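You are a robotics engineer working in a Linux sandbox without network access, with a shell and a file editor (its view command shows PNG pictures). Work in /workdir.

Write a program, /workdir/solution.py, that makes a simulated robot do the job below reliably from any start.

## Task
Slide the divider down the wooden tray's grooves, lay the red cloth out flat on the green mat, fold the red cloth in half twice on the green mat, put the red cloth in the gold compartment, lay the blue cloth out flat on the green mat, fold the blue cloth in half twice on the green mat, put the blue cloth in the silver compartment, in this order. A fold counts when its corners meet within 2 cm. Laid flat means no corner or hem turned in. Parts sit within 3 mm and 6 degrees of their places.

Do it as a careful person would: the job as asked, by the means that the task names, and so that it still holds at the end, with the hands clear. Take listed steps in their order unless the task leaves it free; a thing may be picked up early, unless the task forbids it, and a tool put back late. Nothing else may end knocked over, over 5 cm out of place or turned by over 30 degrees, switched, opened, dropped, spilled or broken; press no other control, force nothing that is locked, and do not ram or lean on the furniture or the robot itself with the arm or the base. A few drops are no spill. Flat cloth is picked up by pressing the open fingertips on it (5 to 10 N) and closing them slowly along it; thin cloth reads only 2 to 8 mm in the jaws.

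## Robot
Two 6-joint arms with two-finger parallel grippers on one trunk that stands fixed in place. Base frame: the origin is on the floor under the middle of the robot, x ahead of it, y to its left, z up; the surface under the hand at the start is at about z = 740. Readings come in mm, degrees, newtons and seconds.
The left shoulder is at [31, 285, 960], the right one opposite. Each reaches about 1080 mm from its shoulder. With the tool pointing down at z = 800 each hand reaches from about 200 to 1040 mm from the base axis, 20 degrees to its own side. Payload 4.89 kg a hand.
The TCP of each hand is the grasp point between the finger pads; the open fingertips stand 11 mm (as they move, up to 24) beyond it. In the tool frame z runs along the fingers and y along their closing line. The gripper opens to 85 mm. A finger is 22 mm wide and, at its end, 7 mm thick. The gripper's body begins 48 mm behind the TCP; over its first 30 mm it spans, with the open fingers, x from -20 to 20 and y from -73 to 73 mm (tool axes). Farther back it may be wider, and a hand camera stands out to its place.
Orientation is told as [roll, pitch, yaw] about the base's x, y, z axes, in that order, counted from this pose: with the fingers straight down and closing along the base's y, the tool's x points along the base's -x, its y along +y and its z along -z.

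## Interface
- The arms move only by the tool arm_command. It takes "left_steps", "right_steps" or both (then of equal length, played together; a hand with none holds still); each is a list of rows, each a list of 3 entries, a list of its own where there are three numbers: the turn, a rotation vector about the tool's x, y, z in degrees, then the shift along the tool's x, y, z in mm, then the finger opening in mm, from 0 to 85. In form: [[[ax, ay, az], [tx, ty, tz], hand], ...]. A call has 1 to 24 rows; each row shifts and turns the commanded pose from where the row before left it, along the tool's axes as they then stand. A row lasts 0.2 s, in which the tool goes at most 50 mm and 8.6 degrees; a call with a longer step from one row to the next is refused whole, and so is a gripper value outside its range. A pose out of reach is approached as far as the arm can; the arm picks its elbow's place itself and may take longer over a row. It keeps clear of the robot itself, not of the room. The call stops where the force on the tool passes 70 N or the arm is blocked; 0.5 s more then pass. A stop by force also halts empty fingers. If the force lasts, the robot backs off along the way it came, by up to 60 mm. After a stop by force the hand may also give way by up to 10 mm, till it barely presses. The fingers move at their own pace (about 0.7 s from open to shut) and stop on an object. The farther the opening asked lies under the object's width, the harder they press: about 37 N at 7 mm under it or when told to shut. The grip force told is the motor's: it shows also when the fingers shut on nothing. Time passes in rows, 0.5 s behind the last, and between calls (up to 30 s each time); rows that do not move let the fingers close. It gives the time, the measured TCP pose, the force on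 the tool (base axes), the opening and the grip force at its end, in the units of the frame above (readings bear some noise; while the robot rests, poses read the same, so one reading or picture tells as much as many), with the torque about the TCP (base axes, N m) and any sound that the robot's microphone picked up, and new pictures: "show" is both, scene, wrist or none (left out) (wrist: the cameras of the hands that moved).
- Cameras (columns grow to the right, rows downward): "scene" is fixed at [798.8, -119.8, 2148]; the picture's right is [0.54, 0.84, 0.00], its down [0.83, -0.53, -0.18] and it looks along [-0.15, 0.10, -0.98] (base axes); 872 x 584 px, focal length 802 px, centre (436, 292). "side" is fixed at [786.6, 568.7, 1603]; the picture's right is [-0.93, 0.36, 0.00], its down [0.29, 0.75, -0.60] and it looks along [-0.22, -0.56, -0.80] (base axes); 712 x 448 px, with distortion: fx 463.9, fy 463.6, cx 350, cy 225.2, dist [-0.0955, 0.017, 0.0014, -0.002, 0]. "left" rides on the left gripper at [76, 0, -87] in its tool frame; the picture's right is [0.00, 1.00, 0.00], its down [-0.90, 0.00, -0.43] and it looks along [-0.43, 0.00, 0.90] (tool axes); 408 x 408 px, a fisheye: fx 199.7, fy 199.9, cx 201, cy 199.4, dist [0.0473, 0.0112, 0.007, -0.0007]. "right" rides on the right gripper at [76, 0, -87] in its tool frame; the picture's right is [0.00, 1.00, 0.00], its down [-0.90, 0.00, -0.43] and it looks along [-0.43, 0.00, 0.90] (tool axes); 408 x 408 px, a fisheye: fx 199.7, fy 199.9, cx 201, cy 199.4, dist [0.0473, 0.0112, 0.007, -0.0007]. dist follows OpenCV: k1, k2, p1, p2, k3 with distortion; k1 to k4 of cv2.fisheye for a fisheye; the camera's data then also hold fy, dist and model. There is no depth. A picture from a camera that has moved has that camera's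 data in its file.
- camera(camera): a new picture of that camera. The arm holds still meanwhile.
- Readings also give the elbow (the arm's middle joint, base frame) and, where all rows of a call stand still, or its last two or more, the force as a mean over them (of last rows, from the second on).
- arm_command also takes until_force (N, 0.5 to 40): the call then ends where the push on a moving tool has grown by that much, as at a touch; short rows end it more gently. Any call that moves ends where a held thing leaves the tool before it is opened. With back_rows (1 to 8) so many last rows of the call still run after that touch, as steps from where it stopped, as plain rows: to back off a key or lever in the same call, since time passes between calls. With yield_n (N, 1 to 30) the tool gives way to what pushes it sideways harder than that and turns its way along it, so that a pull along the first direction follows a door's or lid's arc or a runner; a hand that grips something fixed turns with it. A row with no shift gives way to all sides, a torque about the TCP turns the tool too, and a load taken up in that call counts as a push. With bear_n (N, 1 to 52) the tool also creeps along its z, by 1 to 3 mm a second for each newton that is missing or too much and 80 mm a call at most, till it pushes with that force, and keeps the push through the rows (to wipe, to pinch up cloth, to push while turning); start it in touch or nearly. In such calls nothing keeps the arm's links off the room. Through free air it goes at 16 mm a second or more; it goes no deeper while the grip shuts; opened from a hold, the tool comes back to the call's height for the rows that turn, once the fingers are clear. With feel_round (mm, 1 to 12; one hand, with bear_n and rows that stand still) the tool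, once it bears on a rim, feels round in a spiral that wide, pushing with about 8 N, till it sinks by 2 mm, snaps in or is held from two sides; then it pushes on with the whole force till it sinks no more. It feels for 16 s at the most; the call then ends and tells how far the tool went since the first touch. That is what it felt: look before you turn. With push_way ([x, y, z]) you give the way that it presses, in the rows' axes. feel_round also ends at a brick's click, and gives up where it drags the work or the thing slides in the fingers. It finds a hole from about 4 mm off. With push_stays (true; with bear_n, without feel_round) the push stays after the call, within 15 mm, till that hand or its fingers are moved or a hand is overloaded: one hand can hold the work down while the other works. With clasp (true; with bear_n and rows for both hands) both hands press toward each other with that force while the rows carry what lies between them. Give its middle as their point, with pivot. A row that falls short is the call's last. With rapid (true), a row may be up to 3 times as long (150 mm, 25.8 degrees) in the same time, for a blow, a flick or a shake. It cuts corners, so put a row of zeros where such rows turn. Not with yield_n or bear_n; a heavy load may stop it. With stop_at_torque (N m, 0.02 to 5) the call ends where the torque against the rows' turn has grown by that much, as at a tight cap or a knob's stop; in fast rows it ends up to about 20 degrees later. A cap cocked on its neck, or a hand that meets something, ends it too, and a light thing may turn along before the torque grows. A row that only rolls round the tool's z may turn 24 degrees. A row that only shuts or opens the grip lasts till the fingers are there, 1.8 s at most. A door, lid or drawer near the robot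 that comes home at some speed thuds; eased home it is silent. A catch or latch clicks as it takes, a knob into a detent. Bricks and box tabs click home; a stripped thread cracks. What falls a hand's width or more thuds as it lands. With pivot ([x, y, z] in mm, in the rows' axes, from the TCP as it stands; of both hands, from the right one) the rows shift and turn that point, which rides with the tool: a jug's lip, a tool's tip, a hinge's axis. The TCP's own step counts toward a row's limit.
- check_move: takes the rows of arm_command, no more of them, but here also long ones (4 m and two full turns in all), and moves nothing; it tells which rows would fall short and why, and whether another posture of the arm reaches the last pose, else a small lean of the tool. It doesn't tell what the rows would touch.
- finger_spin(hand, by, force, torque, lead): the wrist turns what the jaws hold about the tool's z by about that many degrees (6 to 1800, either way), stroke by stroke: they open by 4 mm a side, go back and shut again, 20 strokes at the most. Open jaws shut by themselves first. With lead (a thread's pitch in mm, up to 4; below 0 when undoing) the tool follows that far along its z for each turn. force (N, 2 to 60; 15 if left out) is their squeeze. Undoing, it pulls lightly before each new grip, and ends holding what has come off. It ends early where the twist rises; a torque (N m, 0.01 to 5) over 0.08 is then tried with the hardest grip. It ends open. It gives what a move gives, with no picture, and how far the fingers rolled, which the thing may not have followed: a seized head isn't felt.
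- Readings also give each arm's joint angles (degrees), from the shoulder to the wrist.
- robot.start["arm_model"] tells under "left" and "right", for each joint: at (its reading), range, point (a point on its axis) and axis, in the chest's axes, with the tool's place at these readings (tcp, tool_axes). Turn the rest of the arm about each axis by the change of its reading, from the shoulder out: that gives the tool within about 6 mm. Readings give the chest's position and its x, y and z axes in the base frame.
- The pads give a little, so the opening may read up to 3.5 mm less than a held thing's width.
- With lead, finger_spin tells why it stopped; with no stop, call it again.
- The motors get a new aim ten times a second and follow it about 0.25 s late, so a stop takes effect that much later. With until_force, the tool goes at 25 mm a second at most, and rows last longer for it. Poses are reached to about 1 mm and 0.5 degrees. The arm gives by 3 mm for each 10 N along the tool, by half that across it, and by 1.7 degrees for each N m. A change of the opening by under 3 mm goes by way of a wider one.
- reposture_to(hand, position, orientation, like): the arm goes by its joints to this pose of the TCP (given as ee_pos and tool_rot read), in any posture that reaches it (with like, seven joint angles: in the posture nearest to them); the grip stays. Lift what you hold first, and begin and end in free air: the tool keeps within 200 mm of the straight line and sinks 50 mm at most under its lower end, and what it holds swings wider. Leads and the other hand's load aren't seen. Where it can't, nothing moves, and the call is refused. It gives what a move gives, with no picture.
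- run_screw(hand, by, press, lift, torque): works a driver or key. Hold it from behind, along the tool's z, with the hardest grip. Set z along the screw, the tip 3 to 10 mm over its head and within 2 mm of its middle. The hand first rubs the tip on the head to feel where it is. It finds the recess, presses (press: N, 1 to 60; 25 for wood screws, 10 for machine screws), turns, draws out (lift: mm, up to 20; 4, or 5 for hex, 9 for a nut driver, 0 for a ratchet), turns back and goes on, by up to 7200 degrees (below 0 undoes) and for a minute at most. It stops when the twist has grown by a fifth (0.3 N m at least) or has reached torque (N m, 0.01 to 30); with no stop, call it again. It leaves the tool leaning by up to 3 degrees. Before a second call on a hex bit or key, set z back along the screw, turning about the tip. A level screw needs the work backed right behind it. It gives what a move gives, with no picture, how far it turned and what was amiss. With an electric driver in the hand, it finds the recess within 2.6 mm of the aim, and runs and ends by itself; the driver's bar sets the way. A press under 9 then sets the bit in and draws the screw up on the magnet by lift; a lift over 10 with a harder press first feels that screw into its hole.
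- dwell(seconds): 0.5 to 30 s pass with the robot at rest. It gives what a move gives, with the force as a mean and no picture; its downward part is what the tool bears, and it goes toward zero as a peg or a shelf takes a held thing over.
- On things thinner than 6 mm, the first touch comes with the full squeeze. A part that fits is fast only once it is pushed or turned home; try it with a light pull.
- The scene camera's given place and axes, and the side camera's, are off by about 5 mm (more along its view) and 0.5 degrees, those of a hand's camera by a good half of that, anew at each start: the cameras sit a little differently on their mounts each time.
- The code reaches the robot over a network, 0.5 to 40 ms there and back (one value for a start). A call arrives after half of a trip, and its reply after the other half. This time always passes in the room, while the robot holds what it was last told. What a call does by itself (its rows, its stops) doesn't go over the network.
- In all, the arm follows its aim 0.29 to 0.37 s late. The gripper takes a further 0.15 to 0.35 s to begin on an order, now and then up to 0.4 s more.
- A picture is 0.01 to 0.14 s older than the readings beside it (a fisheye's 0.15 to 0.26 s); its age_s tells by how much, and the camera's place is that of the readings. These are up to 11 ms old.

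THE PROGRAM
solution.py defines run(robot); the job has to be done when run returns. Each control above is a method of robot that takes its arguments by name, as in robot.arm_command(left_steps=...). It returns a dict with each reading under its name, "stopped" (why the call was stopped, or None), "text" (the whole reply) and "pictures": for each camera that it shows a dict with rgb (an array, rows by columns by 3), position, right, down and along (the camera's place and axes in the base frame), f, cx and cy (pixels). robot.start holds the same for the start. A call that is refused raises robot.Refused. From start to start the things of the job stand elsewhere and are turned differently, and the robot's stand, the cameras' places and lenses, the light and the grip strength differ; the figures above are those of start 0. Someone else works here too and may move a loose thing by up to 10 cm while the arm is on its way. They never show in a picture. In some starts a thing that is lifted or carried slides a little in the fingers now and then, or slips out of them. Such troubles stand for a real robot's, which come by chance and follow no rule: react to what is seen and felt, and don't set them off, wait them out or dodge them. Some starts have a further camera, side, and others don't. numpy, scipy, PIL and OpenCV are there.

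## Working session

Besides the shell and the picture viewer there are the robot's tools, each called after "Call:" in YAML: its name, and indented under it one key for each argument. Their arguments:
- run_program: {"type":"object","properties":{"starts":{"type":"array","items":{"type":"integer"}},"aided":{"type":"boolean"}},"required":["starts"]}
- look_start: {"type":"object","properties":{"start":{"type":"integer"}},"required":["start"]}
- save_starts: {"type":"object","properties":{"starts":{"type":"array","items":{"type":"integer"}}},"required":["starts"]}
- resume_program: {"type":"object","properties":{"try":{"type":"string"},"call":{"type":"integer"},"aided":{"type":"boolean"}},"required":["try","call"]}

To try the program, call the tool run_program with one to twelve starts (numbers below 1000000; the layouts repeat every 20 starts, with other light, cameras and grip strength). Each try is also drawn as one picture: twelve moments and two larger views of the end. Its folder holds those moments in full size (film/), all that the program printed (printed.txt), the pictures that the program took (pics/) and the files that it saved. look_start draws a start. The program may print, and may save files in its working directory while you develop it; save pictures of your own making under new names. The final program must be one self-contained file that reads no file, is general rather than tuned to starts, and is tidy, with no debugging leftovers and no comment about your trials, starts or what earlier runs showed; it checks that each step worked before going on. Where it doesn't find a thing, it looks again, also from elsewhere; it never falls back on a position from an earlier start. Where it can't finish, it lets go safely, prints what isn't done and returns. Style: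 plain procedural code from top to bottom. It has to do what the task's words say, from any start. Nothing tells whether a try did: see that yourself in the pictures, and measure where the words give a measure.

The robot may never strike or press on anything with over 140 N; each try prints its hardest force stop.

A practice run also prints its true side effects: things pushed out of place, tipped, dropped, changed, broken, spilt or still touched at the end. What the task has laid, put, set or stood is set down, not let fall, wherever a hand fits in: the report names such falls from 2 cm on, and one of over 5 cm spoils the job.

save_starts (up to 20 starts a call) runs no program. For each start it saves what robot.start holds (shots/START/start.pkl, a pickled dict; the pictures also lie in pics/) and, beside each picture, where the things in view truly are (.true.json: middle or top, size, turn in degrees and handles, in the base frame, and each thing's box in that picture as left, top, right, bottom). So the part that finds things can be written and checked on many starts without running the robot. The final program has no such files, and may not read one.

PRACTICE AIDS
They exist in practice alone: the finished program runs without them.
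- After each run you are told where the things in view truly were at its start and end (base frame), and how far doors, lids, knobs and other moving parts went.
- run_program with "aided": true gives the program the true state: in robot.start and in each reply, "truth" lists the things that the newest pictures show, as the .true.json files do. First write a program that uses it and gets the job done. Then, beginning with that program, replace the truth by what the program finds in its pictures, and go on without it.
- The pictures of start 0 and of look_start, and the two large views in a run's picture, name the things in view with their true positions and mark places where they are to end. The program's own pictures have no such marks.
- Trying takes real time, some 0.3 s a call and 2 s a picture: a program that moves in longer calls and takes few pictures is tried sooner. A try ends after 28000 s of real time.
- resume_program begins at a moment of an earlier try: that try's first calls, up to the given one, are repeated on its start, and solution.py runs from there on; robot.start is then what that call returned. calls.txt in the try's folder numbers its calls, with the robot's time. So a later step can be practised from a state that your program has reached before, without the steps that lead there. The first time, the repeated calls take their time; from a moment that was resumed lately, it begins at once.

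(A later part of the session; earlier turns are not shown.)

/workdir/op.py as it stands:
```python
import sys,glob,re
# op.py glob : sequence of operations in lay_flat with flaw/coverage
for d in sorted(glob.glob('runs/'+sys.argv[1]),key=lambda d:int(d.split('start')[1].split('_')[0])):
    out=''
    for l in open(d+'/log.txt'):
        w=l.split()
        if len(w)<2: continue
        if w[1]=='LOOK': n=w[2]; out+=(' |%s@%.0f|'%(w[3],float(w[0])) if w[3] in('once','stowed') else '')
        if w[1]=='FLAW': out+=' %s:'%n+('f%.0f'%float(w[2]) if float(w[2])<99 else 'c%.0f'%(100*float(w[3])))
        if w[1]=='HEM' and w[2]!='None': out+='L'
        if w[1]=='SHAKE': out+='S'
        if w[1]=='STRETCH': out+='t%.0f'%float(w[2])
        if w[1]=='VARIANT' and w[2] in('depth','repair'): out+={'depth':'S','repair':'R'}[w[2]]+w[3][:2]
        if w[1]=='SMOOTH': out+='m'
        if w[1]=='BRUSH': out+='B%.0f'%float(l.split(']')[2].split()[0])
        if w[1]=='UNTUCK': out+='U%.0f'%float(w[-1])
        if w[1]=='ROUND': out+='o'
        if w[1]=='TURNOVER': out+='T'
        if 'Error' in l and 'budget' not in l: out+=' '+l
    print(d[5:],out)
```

```bash
cd /workdir; grep -h -E 'DIVIDER DONE|PACKED' runs/030_start*/log.txt /dev/null -H | sed 's/runs.030_//; s/.log.txt//' ; echo; sed -n '/LABELS/,/DIVIDER DONE/p' runs/030_start28/log.txt | cut -c1-230 | head -120; ls runs/030_start28 | head -60
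```

```text
start24:  65.6 DIVIDER DONE True
start24: 361.8 PACKED blue True
start24:    log('PACKED', colour, pack(colour, side))
start25: 127.1 DIVIDER DONE True
start25: 421.0 PACKED blue True
start25:    log('PACKED', colour, pack(colour, side))
start26:  64.4 DIVIDER DONE True
start26:    log('PACKED', colour, pack(colour, side))
start27:  65.3 DIVIDER DONE True
start27: 338.9 PACKED red True
start27:    log('PACKED', colour, pack(colour, side))
start28: 195.4 DIVIDER DONE False
start28: 558.5 PACKED blue True
start28:    log('PACKED', colour, pack(colour, side))
start29:  64.6 DIVIDER DONE True
start29:    log('PACKED', colour, pack(colour, side))
start30:  67.2 DIVIDER DONE True
start30: 674.9 PACKED blue True
start30:    log('PACKED', colour, pack(colour, side))
start31: 176.8 DIVIDER DONE True
start31: 443.2 PACKED red True
start31:    log('PACKED', colour, pack(colour, side))
start32:  66.4 DIVIDER DONE True
start32: 660.6 PACKED blue True
start32:    log('PACKED', colour, pack(colour, side))
start33:  65.5 DIVIDER DONE True
start33:    log('PACKED', colour, pack(colour, side))
start34:  63.3 DIVIDER DONE True
start34:    log('PACKED', colour, pack(colour, side))
start35: 172.2 DIVIDER DONE True
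start35:    log('PACKED', colour, pack(colour, side))

  22.4 LABELS [5.3, 4.2]
  25.8 move 13 real 2 | l e[-1, -1, 0] p[693.7, -1.2, 1091.0] r[0, 0, 0] f[0, 0, 0] o85.1 g0 | r e[2, -2, 3] p[522.1, -422.3, 1002.6] r[0, 0, 45] f[0, 0, 0] o85.5 g0
  25.8 SEARCH divider_in left 0 [[846.3, 181.6], [0.297, -0.955]]
  28.8 move 11 real 2 | l e[1, 1, 0] p[847.6, 182.2, 849.7] r[0, 0, -73] f[-1, 0, 0] o85.1 g0 | r e[2, -2, 2] p[522.2, -422.3, 1002.5] r[0, 0, 45] f[-1, 0, 0] o85.5 g0
  28.8 DIVIDER None None [[862.0, 191.0, 767.0], -64.0]
  32.1 move 12 real 2 | l e[0, 1, -2] p[716.9, 287.3, 848.3] r[0, 0, -152] f[0, 0, 0] o85.1 g0 | r e[2, -2, 3] p[522.1, -422.3, 1002.6] r[0, 0, 45] f[0, 1, 0] o85.5 g0
  32.1 DIVIDER None None [[862.0, 191.0, 767.0], -64.0]
  35.5 move 13 real 2 | l e[-1, 0, -1] p[850.6, 212.6, 848.6] r[0, 0, -64] f[0, 0, 0] o85.1 g0 | r e[2, -2, 3] p[522.1, -422.4, 1002.6] r[0, 0, 45] f[0, -1, 1] o85.5 g0
  35.5 BAR width 5.0 end [824.5, 269.3]
  35.5 DIVIDER [860.1, 196.0] -64.1 [[862.0, 191.0, 767.0], -64.0]
  36.8 move 3 real 1 | l e[-1, -1, 0] p[859.5, 194.8, 849.3] r[0, 0, -64] f[0, 1, 0] o85.1 g0 | r e[2, -2, 2] p[522.0, -422.5, 1002.5] r[0, 0, 45] f[1, 1, 0] o85.5 g0
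  36.8 BAR width 5.0 end [826.6, 265.0]
  36.8 DIVIDER [862.1, 191.6] -64.2 [[862.0, 191.0, 767.0], -64.0]
  38.1 move 3 real 1 | l e[-1, -1, 0] p[861.5, 190.7, 849.4] r[0, 0, -64] f[0, 0, 0] o85.1 g0 | r e[2, -2, 2] p[522.1, -422.4, 1002.5] r[0, 0, 45] f[0, -1, -1] o85.5 g0
  38.1 BAR width 4.9 end [826.5, 264.9]
  38.1 DIVIDER [862.0, 191.6] -64.1 [[862.0, 191.0, 767.0], -64.0]
  39.9 move 1 real 1 | l e[0, 1, -1] p[862.3, 192.4, 823.9] r[0, 0, -64] f[0, 0, 1] o30.3 g0
  42.3 move 9 real 1 | l e[1, -1, 0] p[862.6, 190.8, 790.0] r[0, 0, -64] f[-1, 0, 0] o30.3 g0
  44.4 move 4 real 1 | l e[1, -1, 0] p[862.6, 190.8, 790.0] r[0, 0, -64] f[1, 0, 0] o4.7 g19
  45.7 move 3 real 2 | l e[0, -1, -1] p[862.4, 191.1, 809.1] r[0, 0, -64] f[0, 0, 1] o4.7 g19
  46.8 move 2 real 1 | l e[0, -2, 0] p[861.7, 190.1, 870.0] r[0, 0, -64] f[0, 0, 0] o0.2 g16
  48.7 move 3 real 1 | l e[-2, -1, -1] p[860.5, 190.9, 959.1] r[0, 0, -64] f[0, -1, 0] o30.0 g0
  51.4 move 10 real 2 | l e[0, 1, 0] p[694.8, 0.8, 1090.5] r[0, 0, 0] f[0, 0, 0] o85.1 g0 | r e[2, -2, 2] p[522.1, -422.4, 1002.5] r[0, 0, 45] f[0, 0, 0] o85.5 g0
  51.4 SEARCH divider_in left 0 [[815.4, 153.3], [0.545, -0.839]]
  54.0 move 9 real 2 | l e[0, 1, -1] p[815.5, 154.3, 845.7] r[0, 0, -57] f[0, 0, 1] o85.1 g0 | r e[2, -2, 2] p[522.2, -422.3, 1002.5] r[0, 0, 45] f[0, 0, 1] o85.5 g0
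  54.0 DIVIDER None None [[838.0, 174.0, 751.0], -64.0]
  56.6 move 9 real 2 | l e[-3, -1, 1] p[692.3, -0.9, 1091.5] r[0, 0, 0] f[1, -1, 0] o85.1 g0 | r e[2, -2, 3] p[522.1, -422.4, 1002.6] r[0, 0, 45] f[0, 0, 0] o85.5 g0
  56.6 SEARCH divider_in left 0 [[808.0, 148.1], [0.522, -0.853]]
  58.1 move 3 real 1 | l e[-3, -1, 1] p[692.4, -0.8, 1091.5] r[0, 0, 0] f[0, 0, 1] o85.1 g0 | r e[2, -2, 2] p[522.1, -422.4, 1002.5] r[0, 0, 45] f[0, 0, 0] o85.5 g0
  58.1 SEARCH plate_in left 0 [[853.2, 92.3, 775.7], [810.0, 243.3, 745.8]]
  61.1 move 11 real 2 | l e[-1, 0, -1] p[851.1, 94.9, 875.2] r[0, 0, -74] f[0, 0, -1] o85.1 g0 | r e[2, -2, 2] p[522.2, -422.3, 1002.5] r[0, 0, 45] f[0, -1, 0] o85.5 g0
  61.1 PLATE [[876.9, 99.8, 745.8], [801.6, 252.6, 745.8]] [[838.0, 174.0, 751.0], -64.0, 112]
  62.6 move 4 real 1 | l e[-1, 0, 0] p[871.7, 108.0, 876.0] r[0, 0, -64] f[0, 0, 0] o85.1 g0 | r e[2, -2, 3] p[522.1, -422.4, 1002.6] r[0, 0, 45] f[-1, 0, 0] o85.5 g0
  62.6 PLATE [[876.1, 99.0, 745.8], [800.8, 252.3, 745.8]] [[838.0, 174.0, 751.0], -64.0, 112]
  64.7 move 6 real 2 | l e[0, 0, -1] p[838.1, 175.7, 776.9] r[0, 0, -64] f[-1, 0, 0] o64.5 g0 | r e[2, -3, 3] p[522.0, -422.7, 1002.6] r[0, 0, 45] f[1, 1, 1] o85.5 g0
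  66.1 move 9 real 1 | l e[0, 0, 21] p[838.2, 175.9, 771.5] r[0, 0, -64] f[0, 0, -1] o64.5 g0 EXTRA stopped in row 5 (left hand): the force on the tool changed by as much as was asked; the commanded pose now lies on the row's line
  68.6 move 6 real 2 | l e[0, 0, 1] p[838.7, 175.8, 776.1] r[0, 0, -64] f[1, 0, 3] o36.5 g1
  68.6 WIDTH 36.5
  70.5 move 6 real 2 | l e[0, 1, 0] p[838.2, 176.9, 884.8] r[0, 0, -64] f[1, 1, 0] o64.8 g0
  73.1 move 10 real 2 | l e[2, 2, 1] p[696.6, 1.7, 1092.0] r[0, 0, 0] f[0, 0, -1] o85.0 g0 | r e[2, -3, 2] p[521.9, -422.7, 1002.5] r[0, 0, 45] f[-1, 1, 0] o85.5 g0
  73.1 SEARCH plate_in left 0 [[846.0, 88.8, 788.4], [778.5, 215.5, 796.4]]
  76.0 move 10 real 2 | l e[-1, -1, -1] p[846.9, 84.2, 874.9] r[0, 0, -62] f[0, 1, 1] o85.0 g0 | r e[2, -2, 3] p[522.1, -422.5, 1002.6] r[0, 0, 45] f[0, 0, 0] o85.5 g0
  76.0 PLATE [[871.4, 97.5, 745.8], [796.5, 250.0, 745.8]] [[833.0, 172.0, 751.0], -64.0, 112]
  77.5 move 3 real 1 | l e[1, -1, 0] p[868.6, 104.1, 875.3] r[0, 0, -64] f[0, -1, 0] o85.0 g0 | r e[2, -3, 2] p[522.0, -422.6, 1002.5] r[0, 0, 45] f[-1, 0, 0] o85.5 g0
  77.5 PLATE [[870.6, 96.7, 745.8], [795.7, 249.7, 745.8]] [[833.0, 172.0, 751.0], -64.0, 112]
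  79.4 move 6 real 1 | l e[-1, -3, 2] p[832.5, 170.4, 779.5] r[0, 0, -64] f[-1, 0, 0] o64.4 g0 | r e[2, -3, 2] p[522.0, -422.7, 1002.5] r[0, 0, 45] f[0, 0, 0] o85.5 g0
  80.9 move 9 real 1 | l e[0, -1, 21] p[833.6, 172.5, 771.5] r[0, 0, -64] f[-2, -1, 1] o64.4 g0 EXTRA stopped in row 5 (left hand): the force on the tool changed by as much as was asked; the commanded pose now lies on the row's li
  83.4 move 6 real 2 | l e[0, 0, 1] p[833.6, 172.5, 776.5] r[0, 0, -64] f[1, 1, 3] o36.5 g1
  83.4 WIDTH 36.5
  85.3 move 6 real 2 | l e[0, 0, -1] p[833.3, 172.6, 884.7] r[0, 0, -64] f[0, 0, 0] o63.7 g0
  88.0 move 10 real 2 | l e[2, 0, 0] p[697.1, 0.2, 1090.4] r[0, 0, 0] f[0, 0, -1] o85.3 g0 | r e[2, -3, 2] p[522.0, -422.7, 1002.5] r[0, 0, 45] f[0, 0, 0] o85.5 g0
  88.0 SEARCH plate_in left 0 [[841.7, 86.2, 785.7], [776.5, 212.6, 801.0]]
  90.8 move 10 real 2 | l e[0, 0, 0] p[843.9, 81.6, 875.6] r[0, 0, -62] f[0, 0, 0] o85.3 g0 | r e[2, -3, 2] p[522.1, -422.6, 1002.5] r[0, 0, 45] f[0, 0, 1] o85.5 g0
  90.8 PLATE [[864.3, 95.1, 745.8], [795.7, 250.8, 745.8]] [[829.0, 170.0, 751.0], -66.0, 113]
  92.2 move 3 real 1 | l e[0, 1, -1] p[860.5, 104.4, 874.6] r[0, 0, -66] f[0, 0, 0] o85.3 g0 | r e[2, -2, 2] p[522.2, -422.4, 1002.5] r[0, 0, 45] f[0, -1, 0] o85.5 g0
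  92.2 PLATE [[864.4, 93.2, 745.8], [795.1, 250.0, 745.8]] [[829.0, 170.0, 751.0], -66.0, 113]
  94.2 move 6 real 1 | l e[0, 0, -2] p[829.7, 171.6, 775.5] r[0, 0, -66] f[0, 0, 0] o64.5 g0 | r e[2, -3, 2] p[522.0, -422.8, 1002.5] r[0, 0, 45] f[1, 0, 0] o85.5 g0
  95.4 move 9 real 1 | l e[0, 0, 21] p[829.7, 171.5, 772.0] r[0, 0, -66] f[0, 0, 1] o64.5 g0 EXTRA stopped in row 4 (left hand): the force on the tool changed by as much as was asked; the commanded pose now lies on the row's line,
  97.9 move 6 real 2 | l e[0, 0, 1] p[829.8, 171.5, 776.6] r[0, 0, -66] f[1, 0, 3] o36.8 g1
  97.9 WIDTH 36.8
  99.8 move 6 real 1 | l e[0, -1, 1] p[830.2, 170.9, 886.8] r[0, 0, -66] f[0, 0, 0] o64.7 g0
 102.4 move 10 real 2 | l e[2, -1, -1] p[697.4, -1.1, 1089.8] r[0, 0, 0] f[0, 0, 0] o85.2 g0 | r e[2, -3, 2] p[522.1, -422.7, 1002.5] r[0, 0, 45] f[0, 0, 0] o85.5 g0
 102.4 SEARCH plate_in left 0 [[842.5, 87.3, 745.8], [803.8, 247.3, 745.8]]
 105.7 move 12 real 1 | l e[-1, 0, 0] p[840.2, 93.6, 876.1] r[0, 0, -76] f[0, 0, 1] o85.2 g0 | r e[2, -3, 2] p[522.1, -422.6, 1002.4] r[0, 0, 45] f[0, 0, 0] o85.5 g0
 105.7 PLATE [[850.2, 87.5, 745.8], [798.5, 251.6, 745.8]] [[824.0, 168.0, 752.0], -72.0, 113]
 107.1 move 3 real 1 | l e[-1, 0, 0] p[846.3, 96.6, 875.4] r[0, 0, -72] f[0, 1, 0] o85.2 g0 | r e[2, -3, 2] p[522.1, -422.7, 1002.5] r[0, 0, 45] f[0, 1, -1] o85.5 g0
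 107.1 PLATE [[850.3, 88.5, 745.8], [798.8, 251.6, 745.8]] [[824.0, 168.0, 752.0], -72.0, 113]
 109.1 move 6 real 1 | l e[0, 0, 0] p[824.9, 169.9, 778.2] r[0, 0, -72] f[0, 0, -1] o64.4 g0 | r e[2, -3, 2] p[521.9, -422.9, 1002.5] r[0, 0, 45] f[1, 0, 0] o85.5 g0
 110.6 move 9 real 1 | l e[0, 0, 21] p[824.5, 170.3, 771.8] r[0, 0, -72] f[0, 1, 1] o64.4 g0 EXTRA stopped in row 5 (left hand): the force on the tool changed by as much as was asked; the commanded pose now lies on the row's line,
 113.1 move 6 real 1 | l e[-1, 0, 1] p[823.6, 169.8, 776.8] r[0, 0, -72] f[0, -1, 3] o37.1 g1
 113.1 WIDTH 37.1
 115.0 move 6 real 2 | l e[-1, 0, -1] p[823.4, 170.0, 884.3] r[0, 0, -72] f[0, 0, -1] o64.8 g0
 117.9 move 11 real 1 | l e[-2, -2, -1] p[693.1, -1.5, 1090.1] r[0, 0, 0] f[0, 0, 0] o85.6 g0 | r e[2, -3, 2] p[521.9, -423.0, 1002.4] r[0, 0, 45] f[1, 0, 0] o85.5 g0
 117.9 SEARCH plate_in left 0 [[794.0, 67.5, 845.0], [784.3, 243.0, 745.8]]
 121.3 move 13 real 2 | l e[-1, 1, 0] p[791.9, 80.5, 876.1] r[0, 0, -87] f[0, 0, 0] o85.6 g0 | r e[2, -3, 2] p[522.0, -422.8, 1002.4] r[0, 0, 45] f[0, 0, 0] o85.5 g0
 121.3 PLATE [[847.3, 89.9, 745.8], [782.5, 245.7, 745.8]] [[815.0, 165.0, 750.0], -67.0, 106]
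 123.1 move 5 real 1 | l e[0, 1, 0] p[843.9, 98.7, 875.5] r[0, 0, -68] f[1, 0, 0] o85.6 g0 | r e[2, -3, 2] p[522.0, -422.8, 1002.5] r[0, 0, 45] f[0, 0, 0] o85.5 g0
 123.1 PLATE [[847.3, 89.5, 745.8], [781.7, 246.6, 745.8]] [[815.0, 165.0, 750.0], -67.0, 106]
 125.2 move 6 real 1 | l e[-2, 0, 2] p[813.0, 168.1, 780.1] r[0, 0, -68] f[0, 0, 0] o64.2 g0 | r e[2, -3, 2] p[522.0, -423.1, 1002.4] r[0, 0, 45] f[0, 0, 0] o85.5 g0
 126.7 move 9 real 1 | l e[0, 0, 20] p[814.3, 167.6, 771.2] r[0, 0, -68] f[-1, 0, 1] o64.2 g0 EXTRA stopped in row 5 (left hand): the force on the tool changed by as much as was asked; the commanded pose now lies on the row's line
 129.2 move 6 real 1 | l e[1, 0, 2] p[815.0, 167.6, 776.7] r[0, 0, -68] f[0, 0, 4] o37.0 g1
 129.2 WIDTH 37.0
 131.1 move 6 real 2 | l e[0, 0, 0] p[814.7, 167.9, 885.5] r[0, 0, -68] f[0, 0, 0] o63.8 g0
 134.0 move 11 real 2 | l e[1, 0, -1] p[695.7, 0.1, 1089.6] r[0, 0, 0] f[0, 0, 0] o84.7 g0 | r e[2, -3, 2] p[522.0, -422.9, 1002.4] r[0, 0, 45] f[0, 0, 0] o85.5 g0
 134.0 SEARCH plate_in left 0 [[830.7, 81.2, 761.4], [769.7, 235.1, 745.8]]
 137.0 move 11 real 1 | l e[1, 1, -2] p[829.5, 88.6, 874.1] r[0, 0, -68] f[0, 0, -1] o84.7 g0 | r e[2, -3, 2] p[522.1, -422.9, 1002.3] r[0, 0, 45] f[0, 0, 0] o85.5 g0
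 137.0 PLATE [[834.5, 99.3, 779.9], [772.2, 235.2, 745.8]] [[806.0, 160.0, 746.0], -65.0, 94]
 138.4 move 3 real 1 | l e[1, 0, 0] p[836.0, 98.5, 875.3] r[0, 0, -65] f[0, 0, 0] o84.7 g0 | r e[2, -3, 2] p[522.0, -422.9, 1002.4] r[0, 0, 45] f[0, -1, 0] o85.5 g0
 138.4 PLATE [[835.6, 99.1, 775.2], [772.5, 233.5, 745.8]] [[806.0, 160.0, 746.0], -65.0, 94]
 140.6 move 7 real 1 | l e[-1, 0, 0] p[800.8, 172.2, 791.7] r[0, -11, -65] f[0, -1, 0] o64.1 g0 | r e[2, -3, 2] p[522.0, -423.0, 1002.4] r[0, 0, 45] f[0, 0, 0] o85.5 g0
 143.0 move 10 real 1 | l e[0, 1, 8] p[803.2, 168.4, 773.6] r[0, -11, -65] f[0, 0, 1] o64.1 g0 EXTRA stopped in row 9 (left hand): the force on the tool changed by as much as was asked; the commanded pose now lies on the row's lin
 145.5 move 6 real 2 | l e[0, 0, 1] p[802.8, 169.1, 778.5] r[0, -11, -65] f[0, 0, 2] o36.9 g0
 145.5 WIDTH 36.9
 147.3 move 6 real 2 | l e[0, 2, 1] p[802.6, 170.8, 887.8] r[0, -12, -65] f[0, 0, -1] o63.8 g0
 150.0 move 10 real 2 | l e[1, 1, 0] p[695.8, 1.1, 1091.2] r[0, 0, 0] f[1, 0, -1] o84.7 g0 | r e[2, -3, 2] p[522.0, -423.0, 1002.4] r[0, 0, 45] f[0, 1, -1] o85.5 g0
 150.0 SEARCH plate_in left 0 [[828.4, 79.5, 756.6], [765.6, 235.2, 745.8]]
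 153.0 move 11 real 2 | l e[0, 0, -1] p[825.9, 87.3, 874.9] r[0, 0, -68] f[0, -1, 0] o84.7 g0 | r e[2, -3, 2] p[522.2, -422.8, 1002.4] r[0, 0, 45] f[-1, 0, 0] o85.5 g0
 153.0 PLATE [[828.9, 96.2, 779.1], [767.5, 234.6, 745.8]] [[802.0, 157.0, 746.0], -66.0, 94]
 154.4 move 3 real 1 | l e[0, 0, -1] p[829.5, 95.9, 874.9] r[0, 0, -66] f[0, 0, 0] o84.7 g0 | r e[2, -3, 2] p[522.1, -422.9, 1002.4] r[0, 0, 45] f[1, 0, 0] o85.5 g0
 154.4 PLATE [[830.3, 96.2, 775.7], [766.9, 233.4, 745.8]] [[802.0, 157.0, 746.0], -66.0, 94]
 156.6 move 7 real 1 | l e[1, 0, 1] p[796.8, 170.7, 793.0] r[0, -11, -65] f[-1, 1, 0] o64.2 g0 | r e[2, -3, 2] p[522.0, -423.1, 1002.5] r[0, 0, 45] f[-1, 0, 0] o85.5 g0
 159.0 move 10 real 2 | l e[-1, 2, 8] p[797.4, 168.1, 773.5] r[0, -11, -65] f[0, -1, 1] o64.2 g0 EXTRA stopped in row 10 (left hand): the force on the tool changed by as much as was asked; the commanded pose now lies on the row's 
 161.4 move 6 real 2 | l e[0, 0, 1] p[797.1, 168.5, 778.4] r[0, -11, -65] f[1, 0, 2] o36.3 g0
 161.4 WIDTH 36.3
 163.3 move 6 real 1 | l e[0, 1, 0] p[797.0, 169.6, 887.6] r[0, -11, -65] f[-1, 0, 0] o64.5 g0
 166.0 move 10 real 2 | l e[0, 0, 0] p[695.3, -0.2, 1091.3] r[0, 0, 0] f[-1, 0, 1] o85.1 g0 | r e[2, -3, 2] p[522.0, -423.0, 1002.5] r[0, 0, 45] f[0, 1, 0] o85.5 g0
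 166.0 SEARCH plate_in left 0 [[828.6, 77.9, 745.8], [761.9, 231.1, 745.8]]
 168.9 move 10 real 2 | l e[1, 1, 0] p[827.0, 85.4, 876.3] r[0, 0, -67] f[-1, 0, 0] o85.1 g0 | r e[2, -3, 2] p[522.1, -422.9, 1002.5] r[0, 0, 45] f[1, 0, 0] o85.5 g0
 168.9 PLATE [[824.4, 93.2, 779.1], [765.8, 226.9, 745.8]] [[797.0, 155.0, 746.0], -66.0, 94]
 170.2 move 3 real 1 | l e[1, 1, 0] p[826.6, 91.4, 876.3] r[0, 0, -66] f[0, 0, 1] o85.1 g0 | r e[2, -3, 2] p[522.0, -423.0, 1002.5] r[0, 0, 45] f[0, 0, 0] o85.5 g0
 170.2 PLATE [[824.5, 94.4, 780.8], [765.2, 228.0, 745.8]] [[797.0, 155.0, 746.0], -66.0, 94]
 172.5 move 7 real 2 | l e[0, 0, -1] p[792.1, 168.0, 793.3] r[0, -13, -66] f[0, 0, -1] o64.4 g0 | r e[2, -3, 2] p[522.2, -422.9, 1002.4] r[0, 0, 45] f[0, 0, 0] o85.5 g0
 175.0 move 9 real 2 | l e[-1, 1, 5] p[793.7, 162.8, 773.6] r[0, -13, -66] f[0, 0, 0] o64.4 g0 EXTRA stopped in row 9 (left hand): the force on the tool changed by as much as was asked; the commanded pose now lies on the row's lin
 177.5 move 6 real 2 | l e[1, 1, 1] p[794.1, 164.2, 778.5] r[0, -14, -66] f[0, -1, 2] o36.7 g0
 177.5 WIDTH 36.7
 179.3 move 6 real 1 | l e[-2, 1, -2] p[791.4, 164.3, 885.5] r[0, -13, -66] f[0, 0, 0] o63.7 g0
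 182.2 move 11 real 2 | l e[3, 2, 0] p[697.7, 1.7, 1091.3] r[0, 0, 0] f[0, 0, 0] o84.9 g0 | r e[2, -3, 2] p[522.3, -422.7, 1002.4] r[0, 0, 45] f[-1, 0, 1] o85.5 g0
 182.2 SEARCH plate_in left 0 [[816.8, 74.0, 745.8], [762.2, 231.1, 745.8]]
 185.3 move 11 real 2 | l e[1, 2, -2] p[815.6, 82.6, 873.7] r[0, 0, -71] f[0, -1, 0] o84.9 g0 | r e[2, -3, 2] p[522.4, -422.7, 1002.4] r[0, 0, 45] f[0, 0, 0] o85.5 g0
 185.3 PLATE [[814.0, 86.6, 770.6], [763.5, 233.5, 745.8]] [[791.0, 153.0, 746.0], -71.0, 94]
calls.txt
film
film.png
log.txt
pics
printed.txt
s01_search_mat_in.pkl
s02_search_tray_in.pkl
s03_tray.pkl
s04_search_divider_in.pkl
s05_divider.pkl
s06_divider.pkl
s07_divider.pkl
s08_divider.pkl
s09_divider.pkl
s10_search_divider_in.pkl
s11_divider.pkl
s12_search_divider_in.pkl
s13_search_plate_in.pkl
s14_plate.pkl
s15_plate.pkl
s16_search_plate_in.pkl
s17_plate.pkl
s18_plate.pkl
s19_search_plate_in.pkl
s20_plate.pkl
s21_plate.pkl
s22_search_plate_in.pkl
s23_plate.pkl
s24_plate.pkl
s25_search_plate_in.pkl
s26_plate.pkl
s27_plate.pkl
s28_search_plate_in.pkl
s29_plate.pkl
s30_plate.pkl
s31_search_plate_in.pkl
s32_plate.pkl
s33_plate.pkl
s34_search_plate_in.pkl
s35_plate.pkl
s36_plate.pkl
s37_search_plate_in.pkl
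s38_plate.pkl
s39_plate.pkl
s40_search_cloth_in.pkl
s41_tray.pkl
s42_landscene.pkl
s43_search_cloth_in.pkl
solution.py
v01.pkl
v01.png
v02.pkl
v02.png
v03.pkl
v03.png
v04.pkl
v04.png
v05.pkl
v05.png
```

```bash
cd /workdir; python3 fa.py '030_*' 2>&1 | cut -c1-250; python3 op.py '030_*' 2>&1 | cut -c1-400
```

```text
30.24 @321 |once:12 128x258 f4 a4 k[78,38] [2.4,1.9] |stowed:13 122x126 f2 a1 G15 w1.0
30.24 @560 |once:23 120x255 f6 a2
30.24 @633 |once:27 122x256 f3 a1 k[78,38] [1.8,1.8] |after:28 122x259 f2 a1 k[77,41] TRACE
30.25 @379 |once:11 126x256 f4 a11 k[78,38] [2.5,2.2] |stowed:12 123x126 f2 a3 G2 w3.1
30.25 @626 |once:22 121x258 f11 a6
30.26 @263 |once:10 126x256 f2 a2 k[78,38] [1.6,1.9] |after:11 124x258 f2 a1 k[77,41] [2.6,2.3] |stowed:12 124x126 f8 a4 G21 w3.1
30.26 @562 |once:22 124x256 f3 a3 k[78,38] [2.5,0.0] |after:23 124x257 f2 a0 k[77,41] [2.4,2.3] |stowed:24 126x127 f4 a14 G29 w3.2
30.27 @191 |once:7 124x256 f4 a2 k[78,38] [2.0,1.8] |after:8 125x258 f3 a2 k[77,41] [1.8,1.7] |after:9 125x258 f4 a2 k[76,35] [1.4,1.7] |after:10 125x257 f2 a2 k[75,38] [2.4,1.8] |stowed:11 125x128 f2 a5 G1 w3.4
30.27 @669 |once:25 127x257 f3 a0 k[78,38] [2.4,2.0] TRACE
30.28 @505 |once:14 126x257 f3 a4 k[78,38] [3.0,2.3] |stowed:15 125x126 f2 a1 G1 w1.2
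30.29 @275 |once:10 123x258 f4 a2 k[78,38] [1.7,2.1] |after:11 125x260 f4 a3 k[77,41] [2.4,2.8] |stowed:12 126x134 f16 a29 G57 w6.5
30.30 @359 |once:12 126x260 f4 a4 k[78,38] [2.5,2.4] |again:13 130x133 f8 a11 G11 w0.9
30.30 @582 |once:21 128x255 f4 a0 k[78,38] [1.5,2.7] |after:22 126x258 f3 a0 k[77,41] [2.4,2.2] |stowed:23 122x128 f2 a2 G-1 w1.4 TRACE
30.31 @407 |once:12 126x255 f3 a0 k[78,38] [2.8,1.8] |stowed:13 122x127 f8 a0 G12 w1.3
30.31 @627 |once:22 128x256 f4 a8 k[78,38] [1.7,2.1] |after:23 126x260 f5 a9 k[77,41] [1.7,2.4] TRACE
30.32 @388 |once:15 128x257 f6 a4 k[78,38] [2.1,2.1] |after:16 126x260 f7 a5 k[77,41] [2.0,1.8] |after:17 126x260 f7 a2 k[76,35] [2.1,2.1] |after:18 126x260 f7 a1 k[75,38] [2.1,2.6] |after:19 126x260 f5 a4 k[74,41] [1.9,2.3] |after:20 126x260 f4 a5 k
30.33 @360 |once:13 127x257 f7 a0 k[78,38] [2.5,2.5] |stowed:14 130x132 f10 a9 G44 w2.6
30.34 @204 |once:7 125x256 f3 a4 k[78,38] [1.9,2.1] |after:8 123x260 f3 a4 k[77,41] [2.0,1.4] |after:9 123x259 f3 a1 k[76,35] [1.8,1.6] |after:10 123x258 f3 a2 k[75,38] [2.7,2.2] |again:11 122x130 f6 a8 G-0 w7.5
30.34 @503 |once:21 124x254 f3 a2 k[78,38] [2.1,2.6] |after:22 124x258 f8 a7 k[77,41] [1.9,2.3] |after:23 124x259 f7 a2 k[76,35] [1.9,2.3] |after:24 124x256 f11 a5
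30.35 @438 |once:13 127x258 f3 a1 k[78,38] [1.7,1.9] |after:14 126x261 f4 a2 k[77,41] [1.7,1.9] |after:15 125x264 f5 a8
030_start24  2:c24S 3:c46L 4:c46Lo 5:c47L 6:f40m 7:f24TL 9:f12m 10:f7B8 11:f5 |once@321| |stowed@362| 15:c20S 16:c58Lo 17:c58L 18:c86m 19:f44B12 20:f43L 21:f18m 22:f6 |once@560| 25:f12m 26:f6 |once@633|
030_start25  2:c25S 3:c38L 4:c40S 5:c27S 6:c33L 7:c73m 8:c76L 9:c88m 10:f6 |once@379| |stowed@421| 14:c20S 15:c39L 16:c58L 17:c56L 18:f12m 19:f8B9 20:f11t11 21:f4 |once@626|
030_start26  2:c20S 3:c63L 4:c83m 5:c88Lo 6:c85L 7:f18m 8:f6B6 9:f5 |once@263| |stowed@351|S 15:c27S 17:c26S 18:c34L 19:c54L 20:f12m 21:f7 |once@562| |stowed@663|S
030_start27  2:c19S 3:c70Lo 4:c76L 5:f14m 6:f4 |once@191| |stowed@339| 13:c24S 14:c37L 15:c54L 16:c78Lo 17:c78L 18:f19m 19:f9L 20:c84m 21:f18B11 22:f20L 23:c88m 24:f9 |once@669|
030_start28  2:c24S 3:c50L 4:f30t30 5:f25t20 6:f23TL 8:f33m 9:f18B13 10:f11L 11:f19m 12:f9B7 13:f11 |once@505| |stowed@558| 17:c20S 18:c59L
030_start29  2:c24S 3:c48L 4:c48L 5:c48L 6:c58L 7:c86m 8:f8t8 9:f9 |once@275| |stowed@372|S 14:c66Lo 15:c70L 16:c82m 17:f27TL 19:c87m 20:f20t20 21:f16t11 22:f20L 23:f32m 24:f14B11
030_start30  2:c24S 3:c39L 4:f19m 5:f19TL 7:f21B15 8:f15L 9:f16m 10:f7B11 11:f4 |once@359|S 15:c39S 16:c40L 17:c87m 18:f25t25 19:f8B8 20:f7 |once@582| |stowed@675|
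030_start31  2:c20S 3:c31L 4:c59L 5:c81m 6:f20t20 7:f12t12 8:f9t9 9:f12t12 10:f8t6 11:f8 |once@407| |stowed@443| 15:c24S 16:c42L 17:c86m 18:f52B14 19:f57L 20:f26m 21:f6 |once@627|
030_start32  2:c24S 4:c26S 5:c48L 6:c59Lo 7:c61L 8:f15m 9:f10B9 10:f5TL 12:f26m 13:f5B8 14:f6 |once@388| |stowed@661|
030_start33  2:c25S 3:c52L 4:c67L 5:f22m 6:f16B10 7:f10TL 9:f15m 10:f14B11 11:f8t8 12:f5 |once@360| |stowed@396|S 16:c48L 17:c70m 18:c78L 19:c87m 20:f22B16 21:f25TL 23:f25m 24:f24B18 25:f8t8
030_start34  2:c20S 3:c43L 4:c86m 5:f10t6 6:f8 |once@204|S 13:c65Lo 14:c67L 15:f35m 16:f20B13 17:f15t15 18:f7t7 19:f7t7 20:f6 |once@503| 26:f34m
030_start35  2:c24S 3:c42L 4:c34L 5:c59L 6:f15m 7:f10B10 8:f8L 9:f23m 10:f6B9 11:f7t7 12:f4 |once@438| 17:c86m 18:f19t19 19:f11B8 20:f8TL 22:f25m
```

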